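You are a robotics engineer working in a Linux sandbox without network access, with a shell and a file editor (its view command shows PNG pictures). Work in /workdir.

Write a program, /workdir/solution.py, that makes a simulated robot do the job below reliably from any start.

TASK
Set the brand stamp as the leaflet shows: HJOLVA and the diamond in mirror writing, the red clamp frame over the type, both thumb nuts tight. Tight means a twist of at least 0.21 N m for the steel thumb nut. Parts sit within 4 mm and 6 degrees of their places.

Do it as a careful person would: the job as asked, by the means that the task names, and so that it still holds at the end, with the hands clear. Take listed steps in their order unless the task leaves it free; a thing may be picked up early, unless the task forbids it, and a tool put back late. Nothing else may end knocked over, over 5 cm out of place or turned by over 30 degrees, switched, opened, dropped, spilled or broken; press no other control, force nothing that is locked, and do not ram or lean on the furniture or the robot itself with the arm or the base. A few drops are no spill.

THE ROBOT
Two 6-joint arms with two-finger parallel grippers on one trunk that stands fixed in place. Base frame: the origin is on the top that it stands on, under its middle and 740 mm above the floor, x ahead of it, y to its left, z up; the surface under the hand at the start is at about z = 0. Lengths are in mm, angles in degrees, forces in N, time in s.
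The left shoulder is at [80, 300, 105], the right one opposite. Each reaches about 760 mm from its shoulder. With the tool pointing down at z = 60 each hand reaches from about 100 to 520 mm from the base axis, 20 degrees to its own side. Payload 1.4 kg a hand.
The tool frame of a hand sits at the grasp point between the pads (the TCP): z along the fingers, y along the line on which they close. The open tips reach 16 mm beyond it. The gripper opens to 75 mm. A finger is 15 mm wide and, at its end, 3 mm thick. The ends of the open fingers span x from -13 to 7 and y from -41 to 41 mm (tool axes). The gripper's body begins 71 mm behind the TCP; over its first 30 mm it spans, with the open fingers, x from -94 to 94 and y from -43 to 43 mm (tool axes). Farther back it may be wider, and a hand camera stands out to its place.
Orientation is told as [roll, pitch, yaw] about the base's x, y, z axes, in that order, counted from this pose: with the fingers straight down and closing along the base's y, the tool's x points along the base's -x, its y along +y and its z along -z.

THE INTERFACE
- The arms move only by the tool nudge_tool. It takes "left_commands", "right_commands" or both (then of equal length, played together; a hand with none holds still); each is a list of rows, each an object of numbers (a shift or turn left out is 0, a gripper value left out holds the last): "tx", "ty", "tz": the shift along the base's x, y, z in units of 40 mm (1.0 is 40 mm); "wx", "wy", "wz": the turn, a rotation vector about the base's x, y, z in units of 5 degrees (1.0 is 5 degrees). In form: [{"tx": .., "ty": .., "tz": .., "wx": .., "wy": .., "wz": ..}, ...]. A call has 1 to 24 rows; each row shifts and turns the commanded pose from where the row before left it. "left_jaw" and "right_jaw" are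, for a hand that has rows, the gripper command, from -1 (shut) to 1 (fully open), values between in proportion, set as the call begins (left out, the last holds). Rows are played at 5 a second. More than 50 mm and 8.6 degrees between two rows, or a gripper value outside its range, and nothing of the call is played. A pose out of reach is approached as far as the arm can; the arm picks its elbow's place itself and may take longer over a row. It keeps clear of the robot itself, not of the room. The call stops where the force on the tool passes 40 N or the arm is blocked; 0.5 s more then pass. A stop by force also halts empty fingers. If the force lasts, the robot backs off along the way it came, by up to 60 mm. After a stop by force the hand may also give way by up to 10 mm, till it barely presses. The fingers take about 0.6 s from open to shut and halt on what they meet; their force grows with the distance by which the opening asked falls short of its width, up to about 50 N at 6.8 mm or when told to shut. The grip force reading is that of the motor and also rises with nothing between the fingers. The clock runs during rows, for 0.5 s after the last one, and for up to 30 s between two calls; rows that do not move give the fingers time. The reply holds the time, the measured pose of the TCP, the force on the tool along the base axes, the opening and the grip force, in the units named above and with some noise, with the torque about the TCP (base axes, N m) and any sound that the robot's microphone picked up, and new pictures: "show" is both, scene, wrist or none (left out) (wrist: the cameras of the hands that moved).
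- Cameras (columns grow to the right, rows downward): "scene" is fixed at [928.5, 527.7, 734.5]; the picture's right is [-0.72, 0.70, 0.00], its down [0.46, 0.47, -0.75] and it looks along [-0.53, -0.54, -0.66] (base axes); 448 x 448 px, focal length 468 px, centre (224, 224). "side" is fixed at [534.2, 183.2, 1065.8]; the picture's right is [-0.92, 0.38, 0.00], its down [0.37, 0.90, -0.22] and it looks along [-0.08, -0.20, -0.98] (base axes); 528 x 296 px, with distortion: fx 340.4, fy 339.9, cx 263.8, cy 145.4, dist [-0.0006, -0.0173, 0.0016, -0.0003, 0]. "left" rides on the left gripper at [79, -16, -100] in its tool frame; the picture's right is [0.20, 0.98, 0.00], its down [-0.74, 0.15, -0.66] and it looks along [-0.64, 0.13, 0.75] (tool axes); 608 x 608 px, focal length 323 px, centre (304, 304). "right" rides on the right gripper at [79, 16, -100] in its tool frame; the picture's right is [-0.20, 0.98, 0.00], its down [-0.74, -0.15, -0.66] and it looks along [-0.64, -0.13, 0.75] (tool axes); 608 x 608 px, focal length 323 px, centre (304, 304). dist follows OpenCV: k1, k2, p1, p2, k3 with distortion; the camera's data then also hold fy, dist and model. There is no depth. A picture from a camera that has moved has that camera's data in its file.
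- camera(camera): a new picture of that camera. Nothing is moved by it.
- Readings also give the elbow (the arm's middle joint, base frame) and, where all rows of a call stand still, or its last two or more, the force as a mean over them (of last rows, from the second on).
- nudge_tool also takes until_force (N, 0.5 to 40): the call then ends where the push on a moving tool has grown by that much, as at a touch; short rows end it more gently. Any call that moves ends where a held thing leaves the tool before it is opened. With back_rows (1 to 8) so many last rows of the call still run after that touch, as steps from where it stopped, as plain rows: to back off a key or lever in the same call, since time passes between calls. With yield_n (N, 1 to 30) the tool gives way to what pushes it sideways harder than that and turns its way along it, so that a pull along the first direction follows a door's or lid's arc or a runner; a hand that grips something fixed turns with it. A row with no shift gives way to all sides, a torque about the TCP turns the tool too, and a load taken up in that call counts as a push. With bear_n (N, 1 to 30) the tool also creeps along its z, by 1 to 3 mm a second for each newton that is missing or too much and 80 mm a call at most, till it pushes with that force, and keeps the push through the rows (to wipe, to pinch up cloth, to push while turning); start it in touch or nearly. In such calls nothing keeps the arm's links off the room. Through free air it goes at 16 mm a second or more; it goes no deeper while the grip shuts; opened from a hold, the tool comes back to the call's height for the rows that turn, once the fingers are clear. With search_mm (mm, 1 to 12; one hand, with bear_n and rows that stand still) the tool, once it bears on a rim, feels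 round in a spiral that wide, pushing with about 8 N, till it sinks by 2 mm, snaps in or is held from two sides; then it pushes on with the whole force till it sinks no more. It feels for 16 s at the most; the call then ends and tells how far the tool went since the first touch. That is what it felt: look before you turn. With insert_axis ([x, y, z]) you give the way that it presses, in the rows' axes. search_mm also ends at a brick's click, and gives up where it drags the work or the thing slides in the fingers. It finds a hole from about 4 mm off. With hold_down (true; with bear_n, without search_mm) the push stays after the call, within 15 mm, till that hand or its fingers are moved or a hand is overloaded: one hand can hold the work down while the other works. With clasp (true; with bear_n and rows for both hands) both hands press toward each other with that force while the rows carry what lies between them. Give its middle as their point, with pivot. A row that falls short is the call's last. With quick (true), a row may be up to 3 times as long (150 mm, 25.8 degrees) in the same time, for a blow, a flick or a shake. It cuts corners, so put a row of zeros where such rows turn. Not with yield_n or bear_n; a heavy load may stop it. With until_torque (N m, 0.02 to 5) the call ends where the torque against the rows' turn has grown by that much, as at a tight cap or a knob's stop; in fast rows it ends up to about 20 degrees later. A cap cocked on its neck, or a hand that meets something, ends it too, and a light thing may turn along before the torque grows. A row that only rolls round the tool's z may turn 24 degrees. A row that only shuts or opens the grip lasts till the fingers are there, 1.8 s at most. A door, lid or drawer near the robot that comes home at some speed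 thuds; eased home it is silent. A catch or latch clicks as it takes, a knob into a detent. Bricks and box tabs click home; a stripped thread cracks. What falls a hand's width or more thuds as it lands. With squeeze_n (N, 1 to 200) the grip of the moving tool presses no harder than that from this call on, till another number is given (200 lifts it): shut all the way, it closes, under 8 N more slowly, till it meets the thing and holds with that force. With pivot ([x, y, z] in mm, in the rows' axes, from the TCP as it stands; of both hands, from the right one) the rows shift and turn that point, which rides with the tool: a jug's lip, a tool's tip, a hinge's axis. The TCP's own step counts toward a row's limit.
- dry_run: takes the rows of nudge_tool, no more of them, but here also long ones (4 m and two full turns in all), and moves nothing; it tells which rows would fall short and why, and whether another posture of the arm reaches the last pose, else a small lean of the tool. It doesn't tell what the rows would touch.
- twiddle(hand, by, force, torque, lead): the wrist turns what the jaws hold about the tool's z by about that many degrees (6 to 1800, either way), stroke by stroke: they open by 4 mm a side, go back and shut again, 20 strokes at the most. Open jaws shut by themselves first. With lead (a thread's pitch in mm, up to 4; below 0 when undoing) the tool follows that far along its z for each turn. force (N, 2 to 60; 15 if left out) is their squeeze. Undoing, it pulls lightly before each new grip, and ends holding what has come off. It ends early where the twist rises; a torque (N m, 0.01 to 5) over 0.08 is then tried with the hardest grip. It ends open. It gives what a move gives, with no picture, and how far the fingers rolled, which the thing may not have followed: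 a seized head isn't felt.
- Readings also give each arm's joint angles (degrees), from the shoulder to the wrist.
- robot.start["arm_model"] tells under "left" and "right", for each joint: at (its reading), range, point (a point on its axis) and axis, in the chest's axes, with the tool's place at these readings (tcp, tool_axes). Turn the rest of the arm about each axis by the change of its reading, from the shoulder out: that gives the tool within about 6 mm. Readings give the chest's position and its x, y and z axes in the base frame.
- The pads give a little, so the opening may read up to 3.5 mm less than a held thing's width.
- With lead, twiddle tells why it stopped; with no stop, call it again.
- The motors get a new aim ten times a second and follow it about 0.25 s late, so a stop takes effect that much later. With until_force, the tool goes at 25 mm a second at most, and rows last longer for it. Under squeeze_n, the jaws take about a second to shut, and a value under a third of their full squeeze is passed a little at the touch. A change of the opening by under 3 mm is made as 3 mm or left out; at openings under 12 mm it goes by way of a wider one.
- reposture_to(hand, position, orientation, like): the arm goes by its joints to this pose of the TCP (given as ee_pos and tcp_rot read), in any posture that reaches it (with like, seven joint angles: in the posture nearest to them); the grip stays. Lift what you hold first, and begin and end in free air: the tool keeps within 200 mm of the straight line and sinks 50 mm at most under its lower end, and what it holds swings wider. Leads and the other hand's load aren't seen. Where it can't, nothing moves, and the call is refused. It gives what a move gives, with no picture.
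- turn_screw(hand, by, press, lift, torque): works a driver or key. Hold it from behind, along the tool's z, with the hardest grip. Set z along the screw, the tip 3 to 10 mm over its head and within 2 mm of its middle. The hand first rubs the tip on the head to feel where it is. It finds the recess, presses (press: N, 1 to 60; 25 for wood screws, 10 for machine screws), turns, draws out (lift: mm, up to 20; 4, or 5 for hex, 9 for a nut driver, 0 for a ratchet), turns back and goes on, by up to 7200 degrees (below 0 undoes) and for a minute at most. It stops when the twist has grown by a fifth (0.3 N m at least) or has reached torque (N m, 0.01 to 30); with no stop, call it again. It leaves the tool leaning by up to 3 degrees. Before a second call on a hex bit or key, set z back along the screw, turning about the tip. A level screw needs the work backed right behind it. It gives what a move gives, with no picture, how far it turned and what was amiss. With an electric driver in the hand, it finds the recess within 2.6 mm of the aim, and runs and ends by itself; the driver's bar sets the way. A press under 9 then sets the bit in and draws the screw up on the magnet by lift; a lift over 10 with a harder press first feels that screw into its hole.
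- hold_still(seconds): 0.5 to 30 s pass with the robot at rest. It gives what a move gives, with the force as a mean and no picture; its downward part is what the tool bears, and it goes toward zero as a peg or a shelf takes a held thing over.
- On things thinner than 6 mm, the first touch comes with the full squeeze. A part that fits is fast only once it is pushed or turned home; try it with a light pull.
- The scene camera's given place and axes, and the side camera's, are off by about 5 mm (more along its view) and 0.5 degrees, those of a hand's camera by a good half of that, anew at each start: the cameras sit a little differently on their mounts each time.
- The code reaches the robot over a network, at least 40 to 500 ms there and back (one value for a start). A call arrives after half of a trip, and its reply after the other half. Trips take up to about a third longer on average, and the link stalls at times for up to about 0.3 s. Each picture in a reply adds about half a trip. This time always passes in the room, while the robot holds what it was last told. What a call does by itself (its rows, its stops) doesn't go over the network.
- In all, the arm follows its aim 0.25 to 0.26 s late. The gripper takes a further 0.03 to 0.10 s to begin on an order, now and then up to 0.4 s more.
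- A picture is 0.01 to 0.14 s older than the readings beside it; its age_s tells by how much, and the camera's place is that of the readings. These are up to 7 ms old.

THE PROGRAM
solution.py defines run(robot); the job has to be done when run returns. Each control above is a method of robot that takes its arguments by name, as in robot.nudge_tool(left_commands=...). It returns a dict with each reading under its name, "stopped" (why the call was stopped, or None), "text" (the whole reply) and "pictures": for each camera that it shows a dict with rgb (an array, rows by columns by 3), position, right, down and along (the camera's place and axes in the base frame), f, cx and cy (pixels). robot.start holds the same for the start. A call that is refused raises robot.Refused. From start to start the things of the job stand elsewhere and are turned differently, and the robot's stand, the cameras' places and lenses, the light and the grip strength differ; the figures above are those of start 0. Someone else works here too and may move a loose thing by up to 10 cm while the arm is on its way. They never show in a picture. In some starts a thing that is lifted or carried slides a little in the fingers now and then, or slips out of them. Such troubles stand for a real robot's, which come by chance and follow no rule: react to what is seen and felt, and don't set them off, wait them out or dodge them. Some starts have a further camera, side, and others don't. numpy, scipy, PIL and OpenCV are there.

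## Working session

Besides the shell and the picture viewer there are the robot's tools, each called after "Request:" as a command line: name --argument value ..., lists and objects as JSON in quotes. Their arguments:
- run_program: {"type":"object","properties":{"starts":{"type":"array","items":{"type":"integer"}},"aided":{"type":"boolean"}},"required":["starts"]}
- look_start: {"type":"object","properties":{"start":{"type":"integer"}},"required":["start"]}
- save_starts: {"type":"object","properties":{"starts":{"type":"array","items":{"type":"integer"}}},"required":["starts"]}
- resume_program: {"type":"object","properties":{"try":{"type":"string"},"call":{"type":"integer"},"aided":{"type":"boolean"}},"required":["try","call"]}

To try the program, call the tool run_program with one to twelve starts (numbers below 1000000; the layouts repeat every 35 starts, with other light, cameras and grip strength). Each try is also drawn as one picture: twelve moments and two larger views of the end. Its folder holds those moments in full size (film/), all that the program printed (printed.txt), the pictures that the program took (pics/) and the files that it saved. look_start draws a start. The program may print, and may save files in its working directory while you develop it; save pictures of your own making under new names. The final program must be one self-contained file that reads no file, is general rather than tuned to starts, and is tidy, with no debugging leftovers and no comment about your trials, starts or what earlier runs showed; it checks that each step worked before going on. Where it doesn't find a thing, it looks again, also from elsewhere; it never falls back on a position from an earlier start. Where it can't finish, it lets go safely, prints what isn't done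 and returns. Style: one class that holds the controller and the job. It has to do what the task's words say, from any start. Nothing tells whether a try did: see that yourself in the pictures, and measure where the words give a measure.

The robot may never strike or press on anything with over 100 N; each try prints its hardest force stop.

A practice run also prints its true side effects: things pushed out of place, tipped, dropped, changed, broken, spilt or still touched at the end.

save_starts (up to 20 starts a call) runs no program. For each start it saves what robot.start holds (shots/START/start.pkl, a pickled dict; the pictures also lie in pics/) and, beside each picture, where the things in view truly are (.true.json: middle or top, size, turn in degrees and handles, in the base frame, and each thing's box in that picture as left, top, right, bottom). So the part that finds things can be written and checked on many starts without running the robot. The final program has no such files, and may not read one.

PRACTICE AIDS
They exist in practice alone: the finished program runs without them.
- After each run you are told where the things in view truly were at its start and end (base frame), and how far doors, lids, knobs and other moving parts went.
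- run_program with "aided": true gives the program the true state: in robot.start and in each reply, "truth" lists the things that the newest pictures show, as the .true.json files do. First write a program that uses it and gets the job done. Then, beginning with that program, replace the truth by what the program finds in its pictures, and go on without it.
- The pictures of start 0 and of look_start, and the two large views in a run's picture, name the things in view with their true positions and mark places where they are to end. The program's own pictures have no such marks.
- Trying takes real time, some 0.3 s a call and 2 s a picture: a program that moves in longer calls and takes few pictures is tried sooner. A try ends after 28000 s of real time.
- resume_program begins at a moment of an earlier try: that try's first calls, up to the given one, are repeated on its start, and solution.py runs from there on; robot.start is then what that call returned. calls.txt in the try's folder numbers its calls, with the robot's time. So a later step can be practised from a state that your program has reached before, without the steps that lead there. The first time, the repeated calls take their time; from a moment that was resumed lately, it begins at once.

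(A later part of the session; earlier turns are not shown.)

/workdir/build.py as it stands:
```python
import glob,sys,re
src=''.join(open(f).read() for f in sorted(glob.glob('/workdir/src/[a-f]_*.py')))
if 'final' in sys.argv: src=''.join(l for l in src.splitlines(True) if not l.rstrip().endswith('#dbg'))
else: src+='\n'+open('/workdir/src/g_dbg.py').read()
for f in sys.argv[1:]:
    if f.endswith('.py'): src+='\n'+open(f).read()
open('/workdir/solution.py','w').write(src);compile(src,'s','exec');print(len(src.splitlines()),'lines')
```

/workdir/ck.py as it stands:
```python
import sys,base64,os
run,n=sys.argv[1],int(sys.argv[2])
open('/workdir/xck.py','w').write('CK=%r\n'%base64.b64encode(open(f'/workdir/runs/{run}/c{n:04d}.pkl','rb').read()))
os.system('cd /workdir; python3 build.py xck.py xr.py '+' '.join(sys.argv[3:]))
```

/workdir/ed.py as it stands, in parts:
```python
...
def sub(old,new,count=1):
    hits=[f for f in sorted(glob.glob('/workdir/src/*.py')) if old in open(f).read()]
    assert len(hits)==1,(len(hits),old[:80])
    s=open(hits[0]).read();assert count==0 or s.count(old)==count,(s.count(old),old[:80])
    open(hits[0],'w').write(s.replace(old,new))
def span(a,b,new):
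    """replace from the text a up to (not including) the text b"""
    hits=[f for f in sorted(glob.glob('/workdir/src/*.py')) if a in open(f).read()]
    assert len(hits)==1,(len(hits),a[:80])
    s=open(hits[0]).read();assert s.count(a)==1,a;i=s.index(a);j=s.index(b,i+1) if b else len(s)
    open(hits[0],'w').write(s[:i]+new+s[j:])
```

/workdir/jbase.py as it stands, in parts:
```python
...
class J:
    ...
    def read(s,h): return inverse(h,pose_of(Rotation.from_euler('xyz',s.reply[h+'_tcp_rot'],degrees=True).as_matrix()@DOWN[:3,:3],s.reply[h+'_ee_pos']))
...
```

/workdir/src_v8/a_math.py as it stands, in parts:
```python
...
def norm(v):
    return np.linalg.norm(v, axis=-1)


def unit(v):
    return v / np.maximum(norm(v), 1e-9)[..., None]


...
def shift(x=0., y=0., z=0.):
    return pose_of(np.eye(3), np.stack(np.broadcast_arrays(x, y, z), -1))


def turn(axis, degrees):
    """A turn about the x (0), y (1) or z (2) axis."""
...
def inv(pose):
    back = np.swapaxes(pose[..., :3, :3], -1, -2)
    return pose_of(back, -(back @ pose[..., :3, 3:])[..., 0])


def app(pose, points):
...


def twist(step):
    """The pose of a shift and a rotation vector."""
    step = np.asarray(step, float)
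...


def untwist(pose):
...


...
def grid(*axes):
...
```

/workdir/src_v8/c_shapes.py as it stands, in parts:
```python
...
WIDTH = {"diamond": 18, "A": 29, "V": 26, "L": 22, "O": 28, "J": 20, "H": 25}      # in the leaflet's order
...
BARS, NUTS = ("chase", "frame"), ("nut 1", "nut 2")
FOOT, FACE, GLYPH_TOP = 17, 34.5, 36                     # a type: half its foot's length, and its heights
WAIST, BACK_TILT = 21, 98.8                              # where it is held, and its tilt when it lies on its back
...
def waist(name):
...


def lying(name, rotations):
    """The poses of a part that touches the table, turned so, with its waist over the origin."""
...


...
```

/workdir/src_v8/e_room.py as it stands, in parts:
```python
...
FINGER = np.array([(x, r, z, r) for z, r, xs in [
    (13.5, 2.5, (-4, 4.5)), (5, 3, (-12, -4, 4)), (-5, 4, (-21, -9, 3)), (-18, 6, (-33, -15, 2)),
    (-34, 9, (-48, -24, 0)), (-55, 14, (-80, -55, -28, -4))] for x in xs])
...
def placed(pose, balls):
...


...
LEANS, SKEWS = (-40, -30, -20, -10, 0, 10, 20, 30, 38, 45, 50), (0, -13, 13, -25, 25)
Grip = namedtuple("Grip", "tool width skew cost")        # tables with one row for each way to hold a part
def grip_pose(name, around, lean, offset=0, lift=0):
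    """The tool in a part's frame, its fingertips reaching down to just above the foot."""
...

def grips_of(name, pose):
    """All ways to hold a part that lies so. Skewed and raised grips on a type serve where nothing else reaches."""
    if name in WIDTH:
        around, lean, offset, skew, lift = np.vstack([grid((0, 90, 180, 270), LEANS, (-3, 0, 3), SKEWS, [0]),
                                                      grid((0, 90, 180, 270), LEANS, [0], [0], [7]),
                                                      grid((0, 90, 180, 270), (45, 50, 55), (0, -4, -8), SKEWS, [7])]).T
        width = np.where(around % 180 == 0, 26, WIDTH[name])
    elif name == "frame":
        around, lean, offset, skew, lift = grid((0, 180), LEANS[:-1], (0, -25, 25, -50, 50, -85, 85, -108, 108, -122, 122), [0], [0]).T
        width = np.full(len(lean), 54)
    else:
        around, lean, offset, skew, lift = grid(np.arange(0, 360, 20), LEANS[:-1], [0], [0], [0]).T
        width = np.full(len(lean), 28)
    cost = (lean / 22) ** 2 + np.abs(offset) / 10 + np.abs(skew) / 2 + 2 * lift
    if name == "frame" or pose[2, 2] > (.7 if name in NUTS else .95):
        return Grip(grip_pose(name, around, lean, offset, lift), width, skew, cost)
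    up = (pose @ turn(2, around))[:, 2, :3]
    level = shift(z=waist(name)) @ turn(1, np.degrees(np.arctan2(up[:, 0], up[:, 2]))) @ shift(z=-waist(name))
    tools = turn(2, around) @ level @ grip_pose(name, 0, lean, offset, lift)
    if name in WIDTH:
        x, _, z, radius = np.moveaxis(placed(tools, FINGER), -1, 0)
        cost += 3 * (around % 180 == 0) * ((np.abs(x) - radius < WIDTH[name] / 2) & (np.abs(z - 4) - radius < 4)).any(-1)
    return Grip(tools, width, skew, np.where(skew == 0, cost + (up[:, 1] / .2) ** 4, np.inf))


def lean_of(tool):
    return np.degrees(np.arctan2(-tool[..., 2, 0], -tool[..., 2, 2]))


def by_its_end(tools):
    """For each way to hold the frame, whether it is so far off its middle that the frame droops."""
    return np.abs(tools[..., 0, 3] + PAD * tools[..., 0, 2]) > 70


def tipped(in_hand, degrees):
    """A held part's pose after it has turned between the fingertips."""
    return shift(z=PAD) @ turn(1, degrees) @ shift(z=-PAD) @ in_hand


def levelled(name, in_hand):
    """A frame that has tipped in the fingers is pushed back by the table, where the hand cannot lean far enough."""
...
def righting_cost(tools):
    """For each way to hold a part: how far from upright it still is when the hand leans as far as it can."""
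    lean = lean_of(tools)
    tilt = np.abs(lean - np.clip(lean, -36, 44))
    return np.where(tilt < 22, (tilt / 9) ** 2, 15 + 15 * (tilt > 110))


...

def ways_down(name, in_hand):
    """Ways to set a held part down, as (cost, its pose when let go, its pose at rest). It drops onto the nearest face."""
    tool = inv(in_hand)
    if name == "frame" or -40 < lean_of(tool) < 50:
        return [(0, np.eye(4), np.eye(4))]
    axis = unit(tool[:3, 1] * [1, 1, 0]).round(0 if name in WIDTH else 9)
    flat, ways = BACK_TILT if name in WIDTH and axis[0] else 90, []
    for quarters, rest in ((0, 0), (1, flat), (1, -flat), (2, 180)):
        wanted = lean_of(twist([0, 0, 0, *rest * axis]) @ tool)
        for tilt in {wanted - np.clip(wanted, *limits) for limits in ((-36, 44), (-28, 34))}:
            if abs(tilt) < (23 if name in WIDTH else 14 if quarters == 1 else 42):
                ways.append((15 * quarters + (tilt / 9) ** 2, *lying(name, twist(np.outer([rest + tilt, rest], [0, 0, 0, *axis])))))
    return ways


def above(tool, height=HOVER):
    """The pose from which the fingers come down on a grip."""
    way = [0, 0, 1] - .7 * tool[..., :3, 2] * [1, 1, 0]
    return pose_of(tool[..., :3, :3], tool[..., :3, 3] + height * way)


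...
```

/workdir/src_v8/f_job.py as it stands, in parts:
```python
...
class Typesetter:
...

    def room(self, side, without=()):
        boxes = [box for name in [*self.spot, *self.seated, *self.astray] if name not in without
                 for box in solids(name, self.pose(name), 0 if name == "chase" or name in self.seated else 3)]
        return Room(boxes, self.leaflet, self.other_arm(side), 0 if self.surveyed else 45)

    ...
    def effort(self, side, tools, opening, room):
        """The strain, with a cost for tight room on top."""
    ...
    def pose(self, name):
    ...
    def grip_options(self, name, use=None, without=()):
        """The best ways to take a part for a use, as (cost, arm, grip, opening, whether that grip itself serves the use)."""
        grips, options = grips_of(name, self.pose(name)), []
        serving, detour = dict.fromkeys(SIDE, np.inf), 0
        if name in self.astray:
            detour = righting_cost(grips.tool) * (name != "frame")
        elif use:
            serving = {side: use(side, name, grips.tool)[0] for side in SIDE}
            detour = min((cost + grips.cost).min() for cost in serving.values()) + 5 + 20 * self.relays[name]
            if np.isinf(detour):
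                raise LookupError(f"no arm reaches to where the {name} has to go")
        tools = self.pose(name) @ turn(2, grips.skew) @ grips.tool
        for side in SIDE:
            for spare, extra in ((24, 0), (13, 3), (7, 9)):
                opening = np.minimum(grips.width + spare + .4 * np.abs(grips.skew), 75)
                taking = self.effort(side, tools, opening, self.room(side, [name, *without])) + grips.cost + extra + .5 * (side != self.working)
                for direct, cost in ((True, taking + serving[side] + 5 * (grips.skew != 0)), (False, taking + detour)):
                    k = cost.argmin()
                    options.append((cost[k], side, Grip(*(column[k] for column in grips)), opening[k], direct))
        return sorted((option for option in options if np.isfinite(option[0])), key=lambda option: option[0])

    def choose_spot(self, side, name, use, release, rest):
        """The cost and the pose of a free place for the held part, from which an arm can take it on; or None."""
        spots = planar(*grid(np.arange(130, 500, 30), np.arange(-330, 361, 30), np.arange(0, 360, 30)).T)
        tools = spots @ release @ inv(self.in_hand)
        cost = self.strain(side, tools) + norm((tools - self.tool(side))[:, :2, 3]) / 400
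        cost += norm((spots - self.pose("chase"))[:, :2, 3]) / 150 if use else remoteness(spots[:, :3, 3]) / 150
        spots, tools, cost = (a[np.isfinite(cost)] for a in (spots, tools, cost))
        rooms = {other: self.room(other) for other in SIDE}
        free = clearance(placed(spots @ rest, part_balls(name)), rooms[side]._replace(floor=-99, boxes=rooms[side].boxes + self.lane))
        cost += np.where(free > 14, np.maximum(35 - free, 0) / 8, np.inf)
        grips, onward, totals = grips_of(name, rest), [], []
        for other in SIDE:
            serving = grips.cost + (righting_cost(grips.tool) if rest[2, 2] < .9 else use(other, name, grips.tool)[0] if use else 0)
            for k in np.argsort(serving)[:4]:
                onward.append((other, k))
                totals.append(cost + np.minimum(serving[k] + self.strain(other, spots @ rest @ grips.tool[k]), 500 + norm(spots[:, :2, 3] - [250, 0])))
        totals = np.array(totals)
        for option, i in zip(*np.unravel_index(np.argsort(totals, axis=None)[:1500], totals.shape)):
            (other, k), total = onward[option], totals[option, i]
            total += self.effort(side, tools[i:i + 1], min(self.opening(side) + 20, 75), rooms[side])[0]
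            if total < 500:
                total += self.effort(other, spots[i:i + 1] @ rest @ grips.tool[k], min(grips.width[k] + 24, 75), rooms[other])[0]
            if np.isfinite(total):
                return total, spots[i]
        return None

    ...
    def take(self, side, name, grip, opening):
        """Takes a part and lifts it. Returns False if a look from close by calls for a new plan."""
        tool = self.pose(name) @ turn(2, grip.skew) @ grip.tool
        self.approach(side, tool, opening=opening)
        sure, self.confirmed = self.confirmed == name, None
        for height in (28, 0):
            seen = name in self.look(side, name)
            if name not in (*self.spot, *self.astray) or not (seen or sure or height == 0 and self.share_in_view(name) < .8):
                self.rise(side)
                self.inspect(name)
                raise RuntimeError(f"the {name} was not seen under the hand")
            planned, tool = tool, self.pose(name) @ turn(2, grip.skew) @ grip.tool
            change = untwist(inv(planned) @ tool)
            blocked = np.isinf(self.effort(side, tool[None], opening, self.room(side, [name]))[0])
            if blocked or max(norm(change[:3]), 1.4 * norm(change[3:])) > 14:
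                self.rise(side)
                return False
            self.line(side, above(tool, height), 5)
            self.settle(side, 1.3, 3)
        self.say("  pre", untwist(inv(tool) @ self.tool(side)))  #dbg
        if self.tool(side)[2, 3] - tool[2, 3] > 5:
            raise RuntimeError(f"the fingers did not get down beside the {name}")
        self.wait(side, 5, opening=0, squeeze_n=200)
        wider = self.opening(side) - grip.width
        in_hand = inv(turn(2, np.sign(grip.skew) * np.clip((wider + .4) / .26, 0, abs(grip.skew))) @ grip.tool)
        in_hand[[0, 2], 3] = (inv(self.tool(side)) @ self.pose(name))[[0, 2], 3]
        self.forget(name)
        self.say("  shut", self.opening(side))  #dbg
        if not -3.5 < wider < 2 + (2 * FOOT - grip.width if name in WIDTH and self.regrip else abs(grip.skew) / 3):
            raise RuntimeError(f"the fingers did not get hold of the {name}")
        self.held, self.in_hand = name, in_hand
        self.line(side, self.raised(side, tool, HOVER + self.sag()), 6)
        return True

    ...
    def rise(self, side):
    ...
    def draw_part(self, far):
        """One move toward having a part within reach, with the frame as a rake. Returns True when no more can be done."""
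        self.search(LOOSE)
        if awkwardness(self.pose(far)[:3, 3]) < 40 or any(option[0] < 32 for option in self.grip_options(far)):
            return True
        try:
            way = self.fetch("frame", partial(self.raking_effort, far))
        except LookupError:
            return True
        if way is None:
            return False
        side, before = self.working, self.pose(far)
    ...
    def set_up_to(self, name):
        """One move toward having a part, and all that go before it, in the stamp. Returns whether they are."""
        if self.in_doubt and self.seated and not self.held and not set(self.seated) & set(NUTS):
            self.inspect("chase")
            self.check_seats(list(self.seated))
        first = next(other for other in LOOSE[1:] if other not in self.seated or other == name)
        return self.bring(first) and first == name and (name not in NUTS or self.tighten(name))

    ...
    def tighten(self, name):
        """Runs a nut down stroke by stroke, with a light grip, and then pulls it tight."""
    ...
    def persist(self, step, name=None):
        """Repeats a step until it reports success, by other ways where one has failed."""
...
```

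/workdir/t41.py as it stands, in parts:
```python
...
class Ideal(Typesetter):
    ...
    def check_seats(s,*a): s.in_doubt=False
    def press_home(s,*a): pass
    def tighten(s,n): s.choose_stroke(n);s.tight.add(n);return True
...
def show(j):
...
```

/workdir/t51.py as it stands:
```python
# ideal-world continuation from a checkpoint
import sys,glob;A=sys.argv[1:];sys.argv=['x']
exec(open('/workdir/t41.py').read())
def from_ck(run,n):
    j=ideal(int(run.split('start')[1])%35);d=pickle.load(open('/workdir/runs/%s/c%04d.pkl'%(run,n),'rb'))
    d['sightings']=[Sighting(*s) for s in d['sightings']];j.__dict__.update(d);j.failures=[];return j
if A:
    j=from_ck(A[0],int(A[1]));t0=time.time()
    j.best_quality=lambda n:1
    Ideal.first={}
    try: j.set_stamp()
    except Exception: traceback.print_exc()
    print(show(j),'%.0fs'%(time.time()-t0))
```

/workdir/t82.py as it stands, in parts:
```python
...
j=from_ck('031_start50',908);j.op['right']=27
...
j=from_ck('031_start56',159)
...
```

```bash
cd /workdir; export OMP_NUM_THREADS=1 OPENBLAS_NUM_THREADS=1; cat ed.py; cat > p24.py <<'E'
from ed import *
span('def grips_of(name, pose):','def lean_of(tool):','''def grips_of(name, pose):
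    """All ways to hold a part that lies so. Skewed, raised and endwise grips on a type serve where nothing else reaches."""
    if name in WIDTH:
        around, lean, offset, skew, lift = np.vstack([grid((0, 90, 180, 270), LEANS, (-3, 0, 3), SKEWS, [0]),
                                                      grid((0, 90, 180, 270), LEANS, [0], [0], [7]),
                                                      grid((0, 90, 180, 270), (45, 50, 55), (0, -4, -8), SKEWS, [7])]).T
        width = np.where(around % 180 == 0, 26, WIDTH[name])
    elif name == "frame":
        around, lean, offset, skew, lift = grid((0, 180), LEANS[:-1], (0, -25, 25, -50, 50, -85, 85, -108, 108, -122, 122), [0], [0]).T
        width = np.full(len(lean), 54)
    else:
        around, lean, offset, skew, lift = grid(np.arange(0, 360, 20), LEANS[:-1], [0], [0], [0]).T
        width = np.full(len(lean), 28)
    cost = (lean / 22) ** 2 + np.abs(offset) / 10 + np.abs(skew) / 2 + 2 * lift
    if name == "frame" or pose[2, 2] > (.7 if name in NUTS else .95):
        return Grip(grip_pose(name, around, lean, offset, lift), width, skew, cost)
    up = (pose @ turn(2, around))[:, 2, :3]
    level = shift(z=waist(name)) @ turn(1, np.degrees(np.arctan2(up[:, 0], up[:, 2])))
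    if name in WIDTH:
        ends = np.abs(up[:, 1]) > .9
        level[ends], width[ends] = shift(z=GLYPH_TOP / 2) @ turn(0, -90 * np.sign(up[ends, 1])), GLYPH_TOP
        offset, lift = offset - 5 * ends * (offset == -3), lift * (~ends | (lean > 44))
    tools = turn(2, around) @ level @ shift(z=-waist(name)) @ grip_pose(name, 0, lean, offset, lift)
    if name in WIDTH:
        x, _, z, radius = np.moveaxis(placed(tools, FINGER), -1, 0)
        cost += 3 * (around % 180 == 0) * ((np.abs(x) - radius < WIDTH[name] / 2) & (np.abs(z - 4) - radius < 4)).any(-1)
    return Grip(tools, width, skew, cost + ((pose @ tools)[:, 2, 1] / .2) ** 4)


def skewed(name, pose, degrees):
    """A part's pose after it has turned on the table about its waist."""
    point = app(pose, (0, 0, waist(name)))
    return shift(*point) @ turn(2, degrees) @ shift(*-point) @ pose


def endwise(tools):
    """For each way to hold a type, whether the fingers press on its foot and its glyph."""
    return np.abs(tools[..., 2, 1]) > .8


''')
sub('''    return np.where(tilt < 22, (tilt / 9) ** 2, 15 + 15 * (tilt > 110))''','''    return np.where(endwise(tools), 40, np.where(tilt < 22, (tilt / 9) ** 2, 15 + 15 * (tilt > 110)))''')
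span('def ways_down(name, in_hand):','def above(tool','''def ways_down(name, in_hand):
    """Ways to set a held part down, as (cost, its pose when let go, its pose at rest). It drops onto the nearest face."""
    tool, ways = inv(in_hand), []
    if name == "frame" or -40 < lean_of(tool) < 50 and not endwise(tool):
        return [(0, np.eye(4), np.eye(4))]
    if name in WIDTH:
        turns = np.array([(0, 0, 0), (BACK_TILT, 0, 0), (-BACK_TILT, 0, 0), (0, 90, 0), (0, -90, 0), (180, 0, 0)])
    else:
        turns = np.outer([0, 90, -90, 180], unit(tool[:3, 1] * [1, 1, 0]))
    for quarters, rest in zip(np.round(norm(turns) / 90), twist(np.c_[0 * turns, turns])):
        axis, wanted = (rest @ tool)[:3, 1], lean_of(rest @ tool)
        for tilt in {wanted - np.clip(wanted, *limits) for limits in ((-36, 44), (-28, 34))}:
            if abs(axis[2]) < .6 and abs(tilt) < (23 if name in WIDTH else 14 if quarters == 1 else 42):
                ways.append((15 * quarters + (tilt / 9) ** 2, *lying(name, twist(np.outer([tilt, 0], [0, 0, 0, *axis])) @ rest)))
    return ways


''')
sub('tools = self.pose(name) @ turn(2, grips.skew) @ grips.tool','tools = skewed(name, self.pose(name), grips.skew) @ grips.tool')
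sub('self.pose(name) @ turn(2, grip.skew) @ grip.tool','skewed(name, self.pose(name), grip.skew) @ grip.tool',0)
sub('''        in_hand = inv(turn(2, np.sign(grip.skew) * np.clip((wider + .4) / .26, 0, abs(grip.skew))) @ grip.tool)
''','''        skew = np.sign(grip.skew) * np.clip((wider + .4) / .26, 0, abs(grip.skew))
        in_hand = inv(skewed(name, self.pose(name), skew) @ grip.tool) @ self.pose(name)
''')
sub('''        if not -3.5 < wider < 2 + (2 * FOOT - grip.width if name in WIDTH and self.regrip else abs(grip.skew) / 3):''',
'''        if not -3.5 < wider < 2 + abs(grip.skew) / 3 + max(2 * FOOT - grip.width, 0) * (name in WIDTH and self.regrip):''')
sub('''            blocked = np.isinf(self.effort(side, tool[None], opening, self.room(side, [name]))[0])
''','''            blocked = np.isinf(self.effort(side, tool[None], opening, self.room(side, [name], 1.5))[0])
''')
sub('''    def room(self, side, without=()):''','''    def room(self, side, without=(), slack=0):''')
sub('''0 if name == "chase" or name in self.seated else 3)]''','''(0 if name == "chase" or name in self.seated else 3) - slack)]''')
sub('''            for k in np.argsort(serving)[:4]:
''','''            order = np.argsort(serving)
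            for k in {*order[:4], *order[np.sort(np.unique(lean_of(grips.tool[order]).round(), return_index=True)[1])[:3]]}:
''')
sub('''        totals = np.array(totals)
''','''        totals, makeshift = np.array(totals), None
''')
sub('''            if total < 500:
                total +=''','''            if total < 500:
                makeshift = makeshift or (total + 1000, spots[i])
                total +=''')
sub('''                return total, spots[i]
        return None''','''                return total, spots[i]
        return makeshift''')
sub('''any(option[0] < 32 for option in self.grip_options(far)):''','''any(option[0] < 32 or far in self.astray for option in self.grip_options(far)):''')
E
python3 p24.py; python3 build.py; cat >> t82.py <<'E'
    for o in j.grip_options('diamond',j.fitting_effort): print(o[0],o[1],untwist(j.pose('diamond')@o[2].tool),lean_of(j.pose('diamond')@o[2].tool),o[2].skew,o[3])
E
python3 t82.py; for a in "031_start55 150" "031_start57 153" "031_start56 159" ; do python3 t51.py $a | tail -5 | cut -c1-600; done
```

```text
import glob
def sub(old,new,count=1):
    hits=[f for f in sorted(glob.glob('/workdir/src/*.py')) if old in open(f).read()]
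    assert len(hits)==1,(len(hits),old[:80])
    s=open(hits[0]).read();assert count==0 or s.count(old)==count,(s.count(old),old[:80])
    open(hits[0],'w').write(s.replace(old,new))
def span(a,b,new):
    """replace from the text a up to (not including) the text b"""
    hits=[f for f in sorted(glob.glob('/workdir/src/*.py')) if a in open(f).read()]
    assert len(hits)==1,(len(hits),a[:80])
    s=open(hits[0]).read();assert s.count(a)==1,a;i=s.index(a);j=s.index(b,i+1) if b else len(s)
    open(hits[0],'w').write(s[:i]+new+s[j:])
2468 lines
nut 1 right [ -2.3  -2.2  17.3 -54.6 150.5  11. ] 21.014810600583434 {'nut 1'} True
0 [0. 0. 0. 0. 0. 0.] [0. 0. 0. 0. 0. 0.] 21.014810600583434 (np.float64(6.155422682343119), array([[  1.,   0.,   0., 400.],
       [  0.,   1.,   0.,   0.],
       [  0.,   0.,   1.,   0.],
       [  0.,   0.,   0.,   1.]]))
{'O': array([437. , 436.1, -31.4]), 'chase': array([386.7, 113.5,  88.8]), 'L': array([ 380.3, -160.6,  -51.5]), 'A': array([ 408.1, -101.8,  -53.6]), 'nut 1': array([297.6,  97.9,  -1.8]), 'V': array([251.4, 335.5, -22.2]), 'J': array([ 227.7, -189.9,   -8.2]), 'frame': array([181.7,  92. ,  72.7]), 'H': array([327.8, 426.9,  47.4]), 'nut 2': array([456.7, 368.9,   5.8])} [641.  115.    0.    0.    0.  -88.7]
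35.69908531397853 left [ 446.1  -12.    18.5   87.3 -126.2   23. ] -29.999999999999993 33.0
42.049288128621555 left [440.7 -15.7  18.5  28.7 158.1  -6.1] 19.693159522448838 60.0
43.74883562044326 right [440.7 -15.7  18.5  28.7 158.1  -6.1] 19.693159522448838 60.0
45.049288128621555 left [440.7 -15.7  18.5  28.7 158.1  -6.1] 19.693159522448838 49.0
46.74883562044326 right [440.7 -15.7  18.5  28.7 158.1  -6.1] 19.693159522448838 49.0
52.860303603619414 right [440.7 -15.7  18.5  28.7 158.1  -6.1] 19.693159522448838 43.0
{'O': np.float64(410.86030379996345), 'chase': np.float64(2.3461354138309503), 'L': np.float64(118.53411571748445), 'A': np.float64(51.815143061360736), 'nut 1': np.float64(147.40109311749987), 'V': np.float64(359.70210891835), 'J': np.float64(236.48848846686852), 'frame': np.float64(238.39591116678707), 'H': np.float64(416.56705528401653), 'nut 2': np.float64(350.18150413069964)}
{'O': np.float64(331.0), 'V': np.float64(367.0), 'H': np.float64(184.0), 'nut 1': np.float64(249.0), 'nut 2': np.float64(63.0), 'chase': np.float64(82.0), 'frame': np.float64(220.0), 'L': np.float64(336.0), 'A': np.float64(291.0), 'J': np.float64(237.0)} [-0.2  1.   0. ] 16.54010422652453
43.96447690194817 right [515.   14.5  15.1 -13.4 148.7   4.2] 30.798478617433883 0.0 60.0
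45.4248593702369 left [515.   14.5  15.1 -13.4 148.7   4.2] 30.798478617433883 0.0 60.0
46.86962419691624 right [515.   14.5  15.1 -13.4 148.7   4.2] 30.798478617433883 0.0 49.0
48.33000666520498 left [515.   14.5  15.1 -13.4 148.7   4.2] 30.798478617433883 0.0 49.0
52.81788635780791 right [515.   14.5  15.1 -13.4 148.7   4.2] 30.798478617433883 0.0 43.0
54.27826882609667 left [515.   14.5  15.1 -13.4 148.7   4.2] 30.798478617433883 0.0 43.0
{'J': np.float64(258.0), 'chase': np.float64(215.0), 'nut 1': np.float64(455.0), 'A': np.float64(323.0), 'frame': np.float64(329.0), 'L': np.float64(297.0), 'V': np.float64(476.0), 'nut 2': np.float64(427.0), 'H': np.float64(565.0), 'O': np.float64(585.0)} [-0.6  0.8  0. ] 88.42779974149153
44.52887222922083 right [ 617.9 -116.9   18.3  -46.3  134.2   16.9] 39.319020491687574 0.0 60.0
47.49690221016143 right [ 617.9 -116.9   18.3  -46.3  134.2   16.9] 39.319020491687574 0.0 49.0
53.3257203870197 right [ 624.2 -111.9   18.5  -46.3  134.2   16.9] 39.319020491687574 0.0 43.0
   TROUBLE the J does not sit in the fingers as it should> J:r(9.8) H:l(6.6) 
   TROUBLE the H does not sit in the fingers as it should> H:r(9.3) f:l(12.0) 
   TROUBLE the frame does not sit in the fingers as it should> f:l(10.2) n1:r(3.4) 
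   TROUBLE the nut 1 does not sit in the fingers as it should> n1:r(3.3) [r10 176] n2:l(3.7) 
   TROUBLE the nut 2 does not sit in the fingers as it should> n2:l(3.7) [l10 176] 17s
   TROUBLE the J does not sit in the fingers as it should> J:l(9.1) H:l(11.6)> H:l(4.3) 
   TROUBLE the H does not sit in the fingers as it should> H:l(7.8) f:l(9.3) 
   TROUBLE the frame does not sit in the fingers as it should> f:l(8.7) n1:l(2.7) 
   TROUBLE the nut 1 does not sit in the fingers as it should> n1:l(2.9) [l10 176] n2:l(3.3) 
   TROUBLE the nut 2 does not sit in the fingers as it should> n2:r(3.5) [r10 160] 20s
   TROUBLE the J does not sit in the fingers as it should> J:l(10.2) H:l(6.2) 
   TROUBLE the H does not sit in the fingers as it should> H:l(10.1) f:l(6.4) 
   TROUBLE the frame does not sit in the fingers as it should> f:l(9.7) n1:l(3.6) 
   TROUBLE the nut 1 does not sit in the fingers as it should> n1:r(4.0) [r20 128] n2:l(3.5) 
   TROUBLE the nut 2 does not sit in the fingers as it should> n2:l(3.6) [l10 176] 16s
```

```bash
cd /workdir; export OMP_NUM_THREADS=1 OPENBLAS_NUM_THREADS=1; sed -i 's/j.failures=\[\];return j/j.failures=[];j.hand_checked=True;return j/' t51.py; sed -i 's/^    def press_home(s,\*a): pass/    def press_home(s,*a): pass\n    def leave_on_thread(s,side,name,chase): s.seated[name]=shift(s.stud[name],0,THREAD_START);s.let_go(side,37)/' t41.py; cat > t83.py <<'E'
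import sys;sys.argv=['x'];exec(open('/workdir/t51.py').read())
np.set_printoptions(precision=1,suppress=True,linewidth=170)
j=from_ck('031_start50',908);j.op['right']=27;j.w=27
for c,rel,rest in ways_down(j.held,j.in_hand):
    t0=time.time();print(j.choose_spot('right',j.held,tipping_effort,rel,rest),time.time()-t0)
j.best_quality=lambda n:1
j.persist(j.set_up_to,'nut 1');print(show(j))
E
python3 t83.py; for a in "031_start55 150" "031_start57 153" "031_start56 159" ; do python3 t51.py $a | tail -5 | cut -c1-600; done; cat t80.py | head -30
```

```text
(np.float64(8.319465056290017), array([[  0.5,   0.9,   0. , 400. ],
       [ -0.9,   0.5,   0. ,   0. ],
       [  0. ,   0. ,   1. ,   0. ],
       [  0. ,   0. ,   0. ,   1. ]])) 0.049550533294677734
The stamp is set.
d:r(44.0)> d:l(6.4)> d:l(4.9) A:r(10.4)> A:r(5.6) V:l(6.5) L:l(6.7) O:l(5.5) J:r(5.6) H:l(6.6) f:l(6.5) n1:r(3.4) [r10 176] n2:l(3.7) [l10 176] 9s
The stamp is set.
d:r(44.5)> d:l(6.8)> d:l(4.1) A:l(3.8) V:l(9.4)> V:l(4.5) L:r(7.6) O:l(6.0) J:l(10.1)> J:l(5.1) H:l(11.1)> H:l(4.3) f:l(4.5) n1:l(2.7) [l10 176] n2:l(3.3) [r10 160] 10s
The stamp is set.
d:l(35.7)> d:r(6.5)> d:l(5.4) A:r(9.3) V:l(8.1) L:r(10.0) O:l(6.5) J:r(10.7)> J:l(5.8) H:l(6.2) f:l(6.2) n1:l(3.6) [r20 128] n2:l(3.0) [l10 176] 9s
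# ideal-world flip of a nut on all layouts
import sys;A=sys.argv[1:];sys.argv=['x']
exec(open('/workdir/t41.py').read())
for s in eval(A[0]):
    j=ideal(s);t0=time.time()
    for n in list(WIDTH): j.forget(n);j.seated[n]=j.goals(n)[0]
    j.forget('frame');j.seated['frame']=j.goals('frame')[0];j.stud=dict(zip(NUTS,(-STUD,STUD)))
    try:
        j.persist(j.draw_chase,'chase')
        for n in NUTS:
            j.upturned.add(n);j.persist(j.set_up_to,n)
    except Exception: traceback.print_exc()
    print(s,show(j),'%.0fs'%(time.time()-t0),flush=True)
    if len(A)>1:
        for a in j.out: print(*a)Traceback (most recent call last):
  File "/workdir/t83.py", line 7, in <module>
    j.persist(j.set_up_to,'nut 1');print(show(j))
                                         ~~~~^^^
  File "<string>", line 39, in show
IndexError: list index out of range
```

```bash
cd /workdir; cat xr.py; for s in 55 56 57; do grep -E "DROP|CHECKPOINT|astray" runs/031_start$s/log.txt | head -8; done; python3 ck.py 031_start50 906
```

```text
# development only: resume from a checkpoint that is embedded below
def run(robot):
    j=Typesetter(robot);j.__dict__.update(pickle.loads(__import__('base64').b64decode(CK)));j.sightings=[Sighting(*s) for s in j.sightings]
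    def assemble(_):
        if j.working and (j.held and j.opening(j.working)<15): j.recover()
        todo=[n for n in LOOSE[1:] if n not in j.seated or n in NUTS and n not in j.tight]
        for name in todo:
            if name in NUTS and not j.stud:
                j.search(NUTS);along=[(inv(j.pose("chase"))@j.pose(n))[0,3] for n in NUTS]
                j.stud=dict(zip(NUTS,(-STUD,STUD) if along[0]<along[1] else (STUD,-STUD)))
            j.persist(j.set_up_to,name)
    Typesetter.assemble=assemble
    j.set_stamp()
   2 CHECKPOINT 2 survey
  66 CHECKPOINT 30 chase
  66 CHECKPOINT 30 diamond
 102 DROP diamond [439.9  44.3  95.3]
 107 CHECKPOINT 49 diamond
 123   astray diamond [531.9  -1.1   4.9 -76.9  63.1  76.6] tilt 90 q 1.00 n 38
 128   astray diamond [531.7  -1.    4.3 -77.1  63.3  76.4] tilt 90 q 0.97 n 39
 128 CHECKPOINT 60 diamond
   2 CHECKPOINT 2 survey
  90 CHECKPOINT 45 chase
  90 CHECKPOINT 45 diamond
 116 DROP diamond [440.9  -0.4  92. ]
 120 CHECKPOINT 60 diamond
 134   astray diamond [452.2  -1.2   6.   84.6  58.1 -82.7] tilt 91 q 1.00 n 33
 146   astray diamond [450.3  -0.4   6.5  84.9  57.4 -82.9] tilt 90 q 1.00 n 31
 148 CHECKPOINT 75 diamond
   2 CHECKPOINT 2 survey
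  96 CHECKPOINT 40 chase
  96 CHECKPOINT 40 diamond
 112 CHECKPOINT 47 diamond
 135 DROP diamond [541.9 -58.8 171.9]
 140 CHECKPOINT 60 diamond
 148   astray diamond [ 644.3 -124.3    7.4  -96.4   45.8   95.8] tilt 90 q 1.00 n 36
 158   astray diamond [ 641.4 -122.5    6.3  -96.2   45.5   95.3] tilt 90 q 1.00 n 48
2484 lines
```

Request:
resume_program --try "031_start50" --call 906 --aided true

```text
start 50: the program ran to its end; ended at 2869 s after 427 calls; force stops 0; side effects: none; picture: runs/032_start50/film.png
truly, at the start (base frame, mm): stamp chase middle [402.0, 132.0, 20.0], turned -139.0 degrees; diamond type middle [393.0, -150.0, 18.0], turned 107.0 degrees; letter a type middle [185.0, 207.0, 18.0], turned 53.0 degrees; letter v type middle [518.0, 394.0, 18.0], turned -41.0 degrees; letter l type middle [194.0, 76.0, 18.0], turned -125.0 degrees; letter o type middle [288.0, 205.0, 18.0], turned -74.0 degrees; letter j type middle [244.0, 19.0, 18.0], turned -49.0 degrees; letter h type middle [666.0, 320.0, 18.0], turned 54.0 degrees; clamp frame middle [423.0, 464.0, 5.0], turned -112.0 degrees; steel thumb nut middle [571.0, 156.0, 6.0], turned -14.0 degrees; steel thumb nut middle [295.0, -17.0, 6.0], turned 125.0 degrees; trial roll middle [276.0, -488.0, 49.0], turned -175.0 degrees; leaflet middle [634.0, -16.0, 133.0], turned -128.0 degrees
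truly, at the end (base frame, mm): stamp chase middle [402.0, 132.0, 20.0], turned -139.0 degrees; diamond type middle [459.0, 182.0, 28.0], turned 41.0 degrees; letter a type middle [442.0, 167.0, 28.0], turned -139.0 degrees; letter v type middle [421.0, 149.0, 28.0], turned -139.0 degrees; letter l type middle [403.0, 133.0, 28.0], turned -139.0 degrees; letter o type middle [384.0, 116.0, 28.0], turned 41.0 degrees; letter j type middle [366.0, 101.0, 28.0], turned -139.0 degrees; letter h type middle [349.0, 85.0, 28.0], turned 41.0 degrees; clamp frame middle [401.0, 132.0, 23.0], turned 41.0 degrees; steel thumb nut middle [493.0, 211.0, 33.0], turned -21.0 degrees; steel thumb nut middle [312.0, 53.0, 33.0], turned 0.0 degrees; trial roll middle [276.0, -488.0, 49.0], turned -175.0 degrees
Trying again: the nut 2 was not seen under the hand.
Trying again: the nut 2 does not sit in the fingers as it should.
The stamp is set.
```

```bash
cd /workdir; sed -i 's/        for name in todo:/        for name in todo[:LIMIT]:/; s/^def run(robot):/LIMIT=99\ndef run(robot):/' xr.py; echo 'LIMIT=1' > x1st.py; python3 ck.py 031_start55 60 x1st.py
```

```text
2487 lines
```

Request:
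resume_program --try "031_start55" --call 60 --aided true

```text
start 55: the program ran to its end; ended at 304 s after 83 calls; force stops 0; side effects: none; picture: runs/033_start55/film.png
truly, at the start (base frame, mm): stamp chase middle [390.0, 14.0, 20.0], turned -86.0 degrees; diamond type middle [478.0, 16.0, 18.0], turned 37.0 degrees; letter a type middle [313.0, -232.0, 18.0], turned 53.0 degrees; letter v type middle [399.0, 394.0, 18.0], turned -70.0 degrees; letter l type middle [195.0, -160.0, 18.0], turned -29.0 degrees; letter o type middle [341.0, 333.0, 18.0], turned 31.0 degrees; letter j type middle [305.0, -150.0, 18.0], turned 158.0 degrees; letter h type middle [431.0, 214.0, 18.0], turned 131.0 degrees; clamp frame middle [247.0, 226.0, 5.0], turned -175.0 degrees; steel thumb nut middle [471.0, 102.0, 6.0], turned -83.0 degrees; steel thumb nut middle [390.0, -238.0, 6.0], turned -25.0 degrees; leaflet middle [638.0, 41.0, 133.0], turned -85.0 degrees; trial roll middle [690.0, -500.0, 49.0], turned -130.0 degrees
truly, at the end (base frame, mm): stamp chase middle [390.0, 14.0, 20.0], turned -86.0 degrees; diamond type middle [384.0, 89.0, 28.0], turned -86.0 degrees; letter a type middle [313.0, -232.0, 18.0], turned 53.0 degrees; letter v type middle [399.0, 394.0, 18.0], turned -70.0 degrees; letter l type middle [195.0, -160.0, 18.0], turned -29.0 degrees; letter o type middle [341.0, 333.0, 18.0], turned 31.0 degrees; letter j type middle [305.0, -150.0, 18.0], turned 158.0 degrees; letter h type middle [431.0, 214.0, 18.0], turned 131.0 degrees; clamp frame middle [247.0, 226.0, 5.0], turned -175.0 degrees; steel thumb nut middle [471.0, 102.0, 6.0], turned -83.0 degrees; steel thumb nut middle [390.0, -238.0, 6.0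], turned -25.0 degrees
Not done: the A is not set, the V is not set, the L is not set, the O is not set, the J is not set, the H is not set, the frame is not set, the nut 1 is not set, the nut 2 is not set.
```

```bash
cd /workdir; grep -E "TROUBLE|PLAN|RELAY|astray|FIT|shut|in hand|SOUND" runs/033_start55/log.txt | cut -c1-160; python3 ck.py 031_start56 75 x1st.py
```

```text
 128 PLAN diamond 43.9 right [-11.4  13.5  18.   52.4 -90.7 -90.7] 0.0 60.0 False
 136   astray diamond [533.   -3.6   6.8 -77.2  63.6  76.3] tilt 90 q 0.97 n 33
 142   astray diamond [532.3  -3.3   7.2 -77.7  63.1  75.8] tilt 90 q 0.98 n 49
 149   shut 35.5
 152 RELAY diamond [290.5 -48.2   8.9 -90.7  52.4  90.7] 30
 158   in hand [-0.3  0.  -0.7 -0.3 -0.6  1. ] q 1.00 n 30 ray -0.2
 175   astray diamond [286.7 -48.9   7.1 -90.1  51.8  90.3] tilt 89 q 1.00 n 59
 175 PLAN diamond 6.4 left [-10.2   0.   28.9 -68.1   0.  166.6] 0.0 50.0 False
 189   astray diamond [285.  -50.6   8.6 -90.2  53.5  90.1] tilt 90 q 0.96 n 75
 195   astray diamond [286.1 -50.6   8.6 -90.5  53.2  90.1] tilt 90 q 1.00 n 85
 203   shut 25.6
 206 RELAY diamond [ 251.5    2.7    1.3    8.9    5.1 -119.7] -36
 216   in hand [-0.7 -1.1  0.5  0.5 -0.5  0.2] q 1.00 n 39 ray 0.3
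 235 PLAN diamond 4.9 left [ -3.8   0.   32.4   0.  -20.    0. ] 0.0 50.0 True
 259   shut 25.6
 262 FIT diamond
 267   in hand [ 0.1 -0.3  0.2  0.  -0.4 -0.2] q 0.98 n 54 ray -0.2
2487 lines
```

Request:
resume_program --try "031_start56" --call 75 --aided true

```text
start 56: the program ran to its end; ended at 328 s after 106 calls; force stops 0; side effects: none; picture: runs/034_start56/film.png
truly, at the start (base frame, mm): stamp chase middle [386.0, 114.0, 20.0], turned 89.0 degrees; diamond type middle [482.0, -33.0, 18.0], turned -142.0 degrees; letter a type middle [407.0, -101.0, 18.0], turned -54.0 degrees; letter v type middle [251.0, 335.0, 18.0], turned -22.0 degrees; letter l type middle [380.0, -160.0, 18.0], turned -52.0 degrees; letter o type middle [436.0, 434.0, 18.0], turned 148.0 degrees; letter j type middle [227.0, -189.0, 18.0], turned -8.0 degrees; letter h type middle [328.0, 425.0, 18.0], turned -133.0 degrees; clamp frame middle [181.0, 92.0, 5.0], turned -107.0 degrees; steel thumb nut middle [456.0, 367.0, 6.0], turned -156.0 degrees; steel thumb nut middle [297.0, 99.0, 6.0], turned -140.0 degrees; leaflet middle [636.0, 115.0, 133.0], turned -88.0 degrees; trial roll middle [690.0, -450.0, 49.0], turned -130.0 degrees
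truly, at the end (base frame, mm): stamp chase middle [386.0, 114.0, 20.0], turned 89.0 degrees; diamond type middle [384.0, 38.0, 28.0], turned 89.0 degrees; letter a type middle [407.0, -101.0, 18.0], turned -54.0 degrees; letter v type middle [251.0, 335.0, 18.0], turned -22.0 degrees; letter l type middle [380.0, -160.0, 18.0], turned -52.0 degrees; letter o type middle [436.0, 434.0, 18.0], turned 148.0 degrees; letter j type middle [227.0, -189.0, 18.0], turned -8.0 degrees; letter h type middle [328.0, 425.0, 18.0], turned -133.0 degrees; clamp frame middle [181.0, 92.0, 5.0], turned -107.0 degrees; steel thumb nut middle [456.0, 367.0, 6.0], turned -156.0 degrees; steel thumb nut middle [297.0, 99.0, 6.0], turned -140.0 degrees; leaflet middle [636.0, 115.0, 133.0], turned -88.0 degrees
Trying again: the left arm was stopped: stopped in row 6 (left hand): the held thing left the tool; the commanded pose is now the measured one.
Not done: the A is not set, the V is not set, the L is not set, the O is not set, the J is not set, the H is not set, the frame is not set, the nut 1 is not set, the nut 2 is not set.
```

```bash
cd /workdir; grep -E "TROUBLE|PLAN|RELAY|astray|FIT|shut|in hand|SOUND" runs/034_start56/log.txt | cut -c1-160; grep -m6 CHECKPOINT runs/031_start57/log.txt; python3 ck.py 031_start57 $(grep CHECKPOINT runs/031_start57/log.txt | sed -n 6p | awk '{print $3}') x1st.py
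```

```text
 148 PLAN diamond 41.9 left [-11.4  -3.8  18.  -58.6 -83.7  83.7] 0.0 60.0 False
 155   astray diamond [451.8  -0.9   7.2  84.1  57.6 -83.1] tilt 90 q 1.00 n 40
 159   astray diamond [451.8  -1.1   7.7  83.9  58.  -83.6] tilt 90 q 1.00 n 54
 165   shut 35.4
 168 RELAY diamond [290.5  18.2   8.9  90.7  52.4 -90.7] 20
 172   in hand [-0.4 -0.1 -0.5  0.1 -0.1 -0.8] q 1.00 n 46 ray -0.4
 186   astray diamond [285.3  22.5   7.5  90.6  51.1 -90.5] tilt 89 q 0.98 n 57
 186 PLAN diamond 6.5 right [-10.2   0.   28.9 -68.1   0.  166.6] 0.0 50.0 False
 198   astray diamond [284.5  23.8   8.7  90.6  52.4 -90.9] tilt 90 q 0.99 n 76
 204   astray diamond [285.5  23.7   9.3  91.   52.2 -91. ] tilt 90 q 1.00 n 84
 210   shut 25.5
 213 RELAY diamond [281.5  27.3   1.3  -8.9   5.1 119.7] -36
 222   in hand [-0.2 -0.2  0.6  0.2 -0.3  0.1] q 0.98 n 44 ray -0.3
 236 PLAN diamond 5.3 left [  3.8  -0.   32.4  31.3  -0.  177.3] 0.0 50.0 True
 256   shut 25.5
 258 TROUBLE the left arm was stopped: stopped in row 6 (left hand): the held thing left the tool; the commanded pose is now the measured one
 266 PLAN diamond 9.8 left [ -3.8   0.   32.4   0.  -20.    0. ] 0.0 50.0 True
 281   shut 25.5
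 284 FIT diamond
 288   in hand [ 0.1 -0.2  0.7  0.  -0.5 -0. ] q 0.96 n 55 ray -0.4
   2 CHECKPOINT 2 survey
  96 CHECKPOINT 40 chase
  96 CHECKPOINT 40 diamond
 112 CHECKPOINT 47 diamond
 140 CHECKPOINT 60 diamond
 158 CHECKPOINT 68 diamond
2487 lines
```

Request:
resume_program --try "031_start57" --call 68 --aided true

```text
start 57: the program ran to its end; ended at 344 s after 89 calls; force stops 0; side effects: none; picture: runs/035_start57/film.png
truly, at the start (base frame, mm): stamp chase middle [367.0, 104.0, 20.0], turned 90.0 degrees; diamond type middle [593.0, -95.0, 18.0], turned -28.0 degrees; letter a type middle [268.0, -54.0, 18.0], turned 131.0 degrees; letter v type middle [196.0, 169.0, 18.0], turned -4.0 degrees; letter l type middle [297.0, -137.0, 18.0], turned 35.0 degrees; letter o type middle [213.0, 356.0, 18.0], turned -95.0 degrees; letter j type middle [460.0, 131.0, 18.0], turned -19.0 degrees; letter h type middle [159.0, 263.0, 18.0], turned -53.0 degrees; clamp frame middle [277.0, 156.0, 5.0], turned -90.0 degrees; steel thumb nut middle [364.0, 307.0, 6.0], turned -50.0 degrees; steel thumb nut middle [185.0, 25.0, 6.0], turned 117.0 degrees; leaflet middle [652.0, 178.0, 133.0], turned -88.0 degrees; trial roll middle [690.0, -400.0, 49.0], turned -130.0 degrees
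truly, at the end (base frame, mm): stamp chase middle [367.0, 104.0, 20.0], turned 90.0 degrees; diamond type middle [367.0, 29.0, 28.0], turned 91.0 degrees; letter a type middle [268.0, -54.0, 18.0], turned 131.0 degrees; letter v type middle [196.0, 169.0, 18.0], turned -4.0 degrees; letter l type middle [297.0, -137.0, 18.0], turned 35.0 degrees; letter o type middle [213.0, 356.0, 18.0], turned -95.0 degrees; letter j type middle [460.0, 131.0, 18.0], turned -19.0 degrees; letter h type middle [159.0, 263.0, 18.0], turned -53.0 degrees; clamp frame middle [277.0, 156.0, 5.0], turned -90.0 degrees; steel thumb nut middle [364.0, 307.0, 6.0], turned -50.0 degrees; steel thumb nut middle [185.0, 25.0, 6.0], turned 117.0 degrees; leaflet middle [652.0, 178.0, 133.0], turned -88.0 degrees
Not done: the A is not set, the V is not set, the L is not set, the O is not set, the J is not set, the H is not set, the frame is not set, the nut 1 is not set, the nut 2 is not set.
```

```bash
cd /workdir; grep -E "TROUBLE|PLAN|RELAY|astray|FIT|shut|in hand|SOUND" runs/035_start57/log.txt | cut -c1-160; ls runs/031_start60 | grep -v -E "^[vc][0-9]"; ls runs/031_start60/film
```

```text
 158 PLAN diamond 44.5 right [-10.9  14.8  18.   46.9 -96.2 -96.2] 0.0 60.0 False
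 164   astray diamond [ 640.3 -121.5    8.   -96.4   46.4   95.2] tilt 90 q 0.98 n 63
 173   astray diamond [ 640.2 -121.3    9.   -96.2   46.6   95.7] tilt 90 q 0.98 n 81
 183   shut 35.3
 186 RELAY diamond [ 380.5 -138.2   10.1  -89.8   56.1   93.5] 34
 193   in hand [-0.7  0.2 -0.6 -0.1 -0.3 -0.6] q 0.96 n 24 ray -0.3
 212   astray diamond [ 380.6 -139.2    6.6  -90.4   51.8   89.5] tilt 90 q 1.00 n 48
 212 PLAN diamond 7.2 left [-10.3   0.   28.8 -68.8   0.  166.3] 0.0 50.0 False
 225   astray diamond [ 379.4 -141.1    8.   -89.9   53.4   90. ] tilt 90 q 0.99 n 78
 229   astray diamond [ 379.7 -140.7    8.7  -89.9   53.4   90.4] tilt 90 q 0.99 n 88
 235   shut 25.4
 238 RELAY diamond [ 132.8  -28.4    1.4   11.7    3.1 -149.6] -36
 248   in hand [-0.6 -0.5  0.4  0.4 -0.  -0.3] q 0.96 n 53 ray 0.0
 267 PLAN diamond 4.1 left [ -3.8   0.   32.4   0.  -20.    0. ] 0.0 50.0 True
 296   shut 25.4
 300 FIT diamond
 306   in hand [ 0.   0.1 -0.1 -0.4 -0.4 -0.2] q 0.91 n 58 ray -0.1
calls.txt
film
film.png
joints.txt
log.txt
pics
printed.txt
solution.py
00_0s.png
01_51s.png
02_112s.png
03_233s.png
04_365s.png
05_558s.png
06_765s.png
07_942s.png
08_1166s.png
09_1593s.png
10_1959s.png
11_2367s.png
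```

View /workdir/runs/031_start60/film.png

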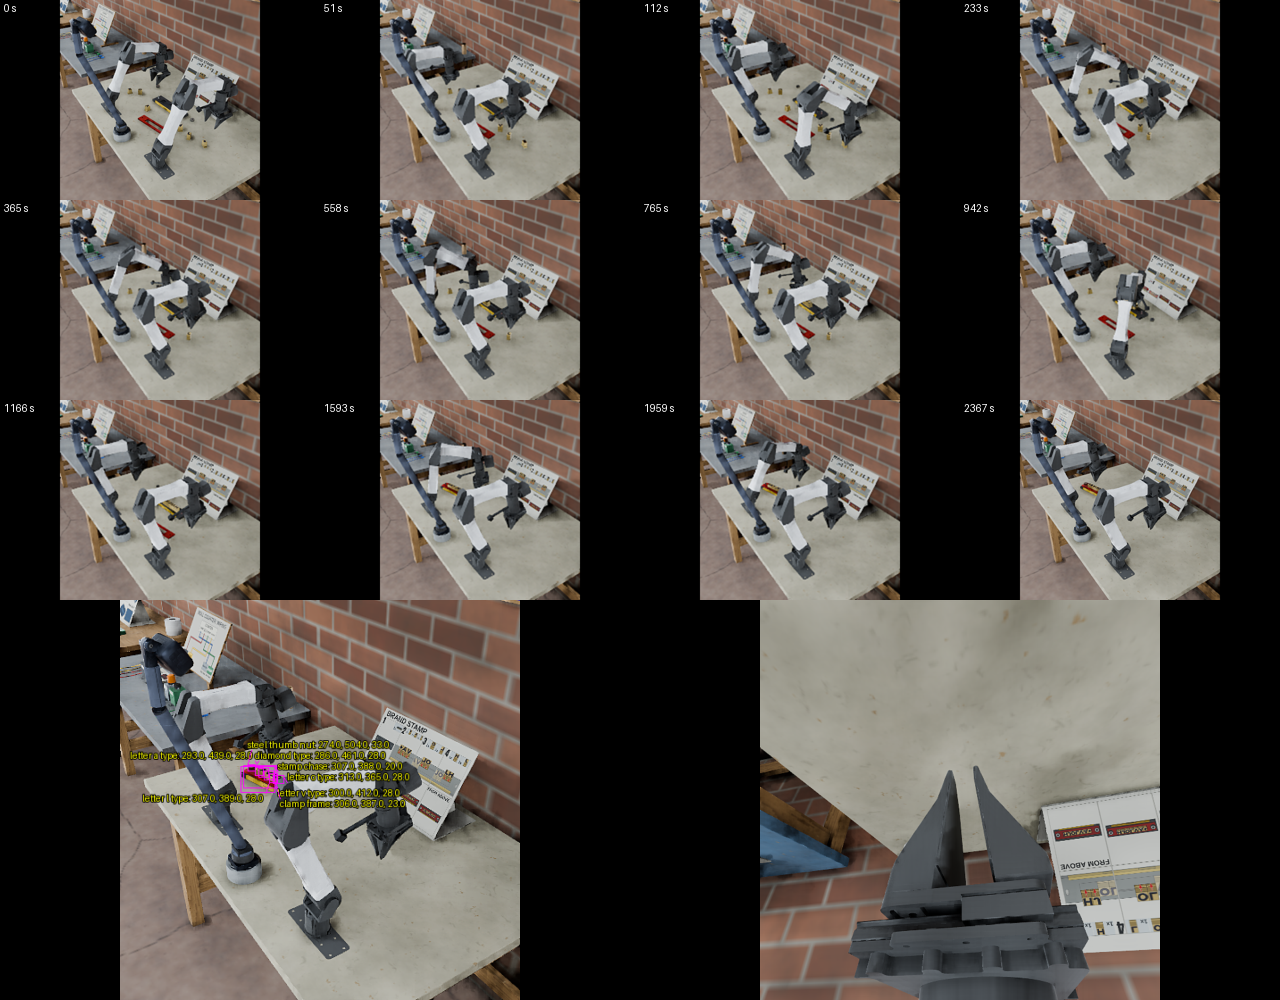

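```bash
cd /workdir; cat > p25.py <<'E'
from ed import *
sub('(name not in NUTS or self.tighten(name))','(name not in NUTS or name in self.tight or self.tighten(name))')
sub('''            if blocked or max(norm(change[:3]), 1.4 * norm(change[3:])) > 14:
                self.rise(side)
''','''            if blocked or max(norm(change[:3]), 1.4 * norm(change[3:])) > 14:
                self.failures += [self.target] * int(blocked)
                self.rise(side)
''')
E
python3 p25.py; cp -r src src_v9; python3 build.py
```

```text
2469 lines
```

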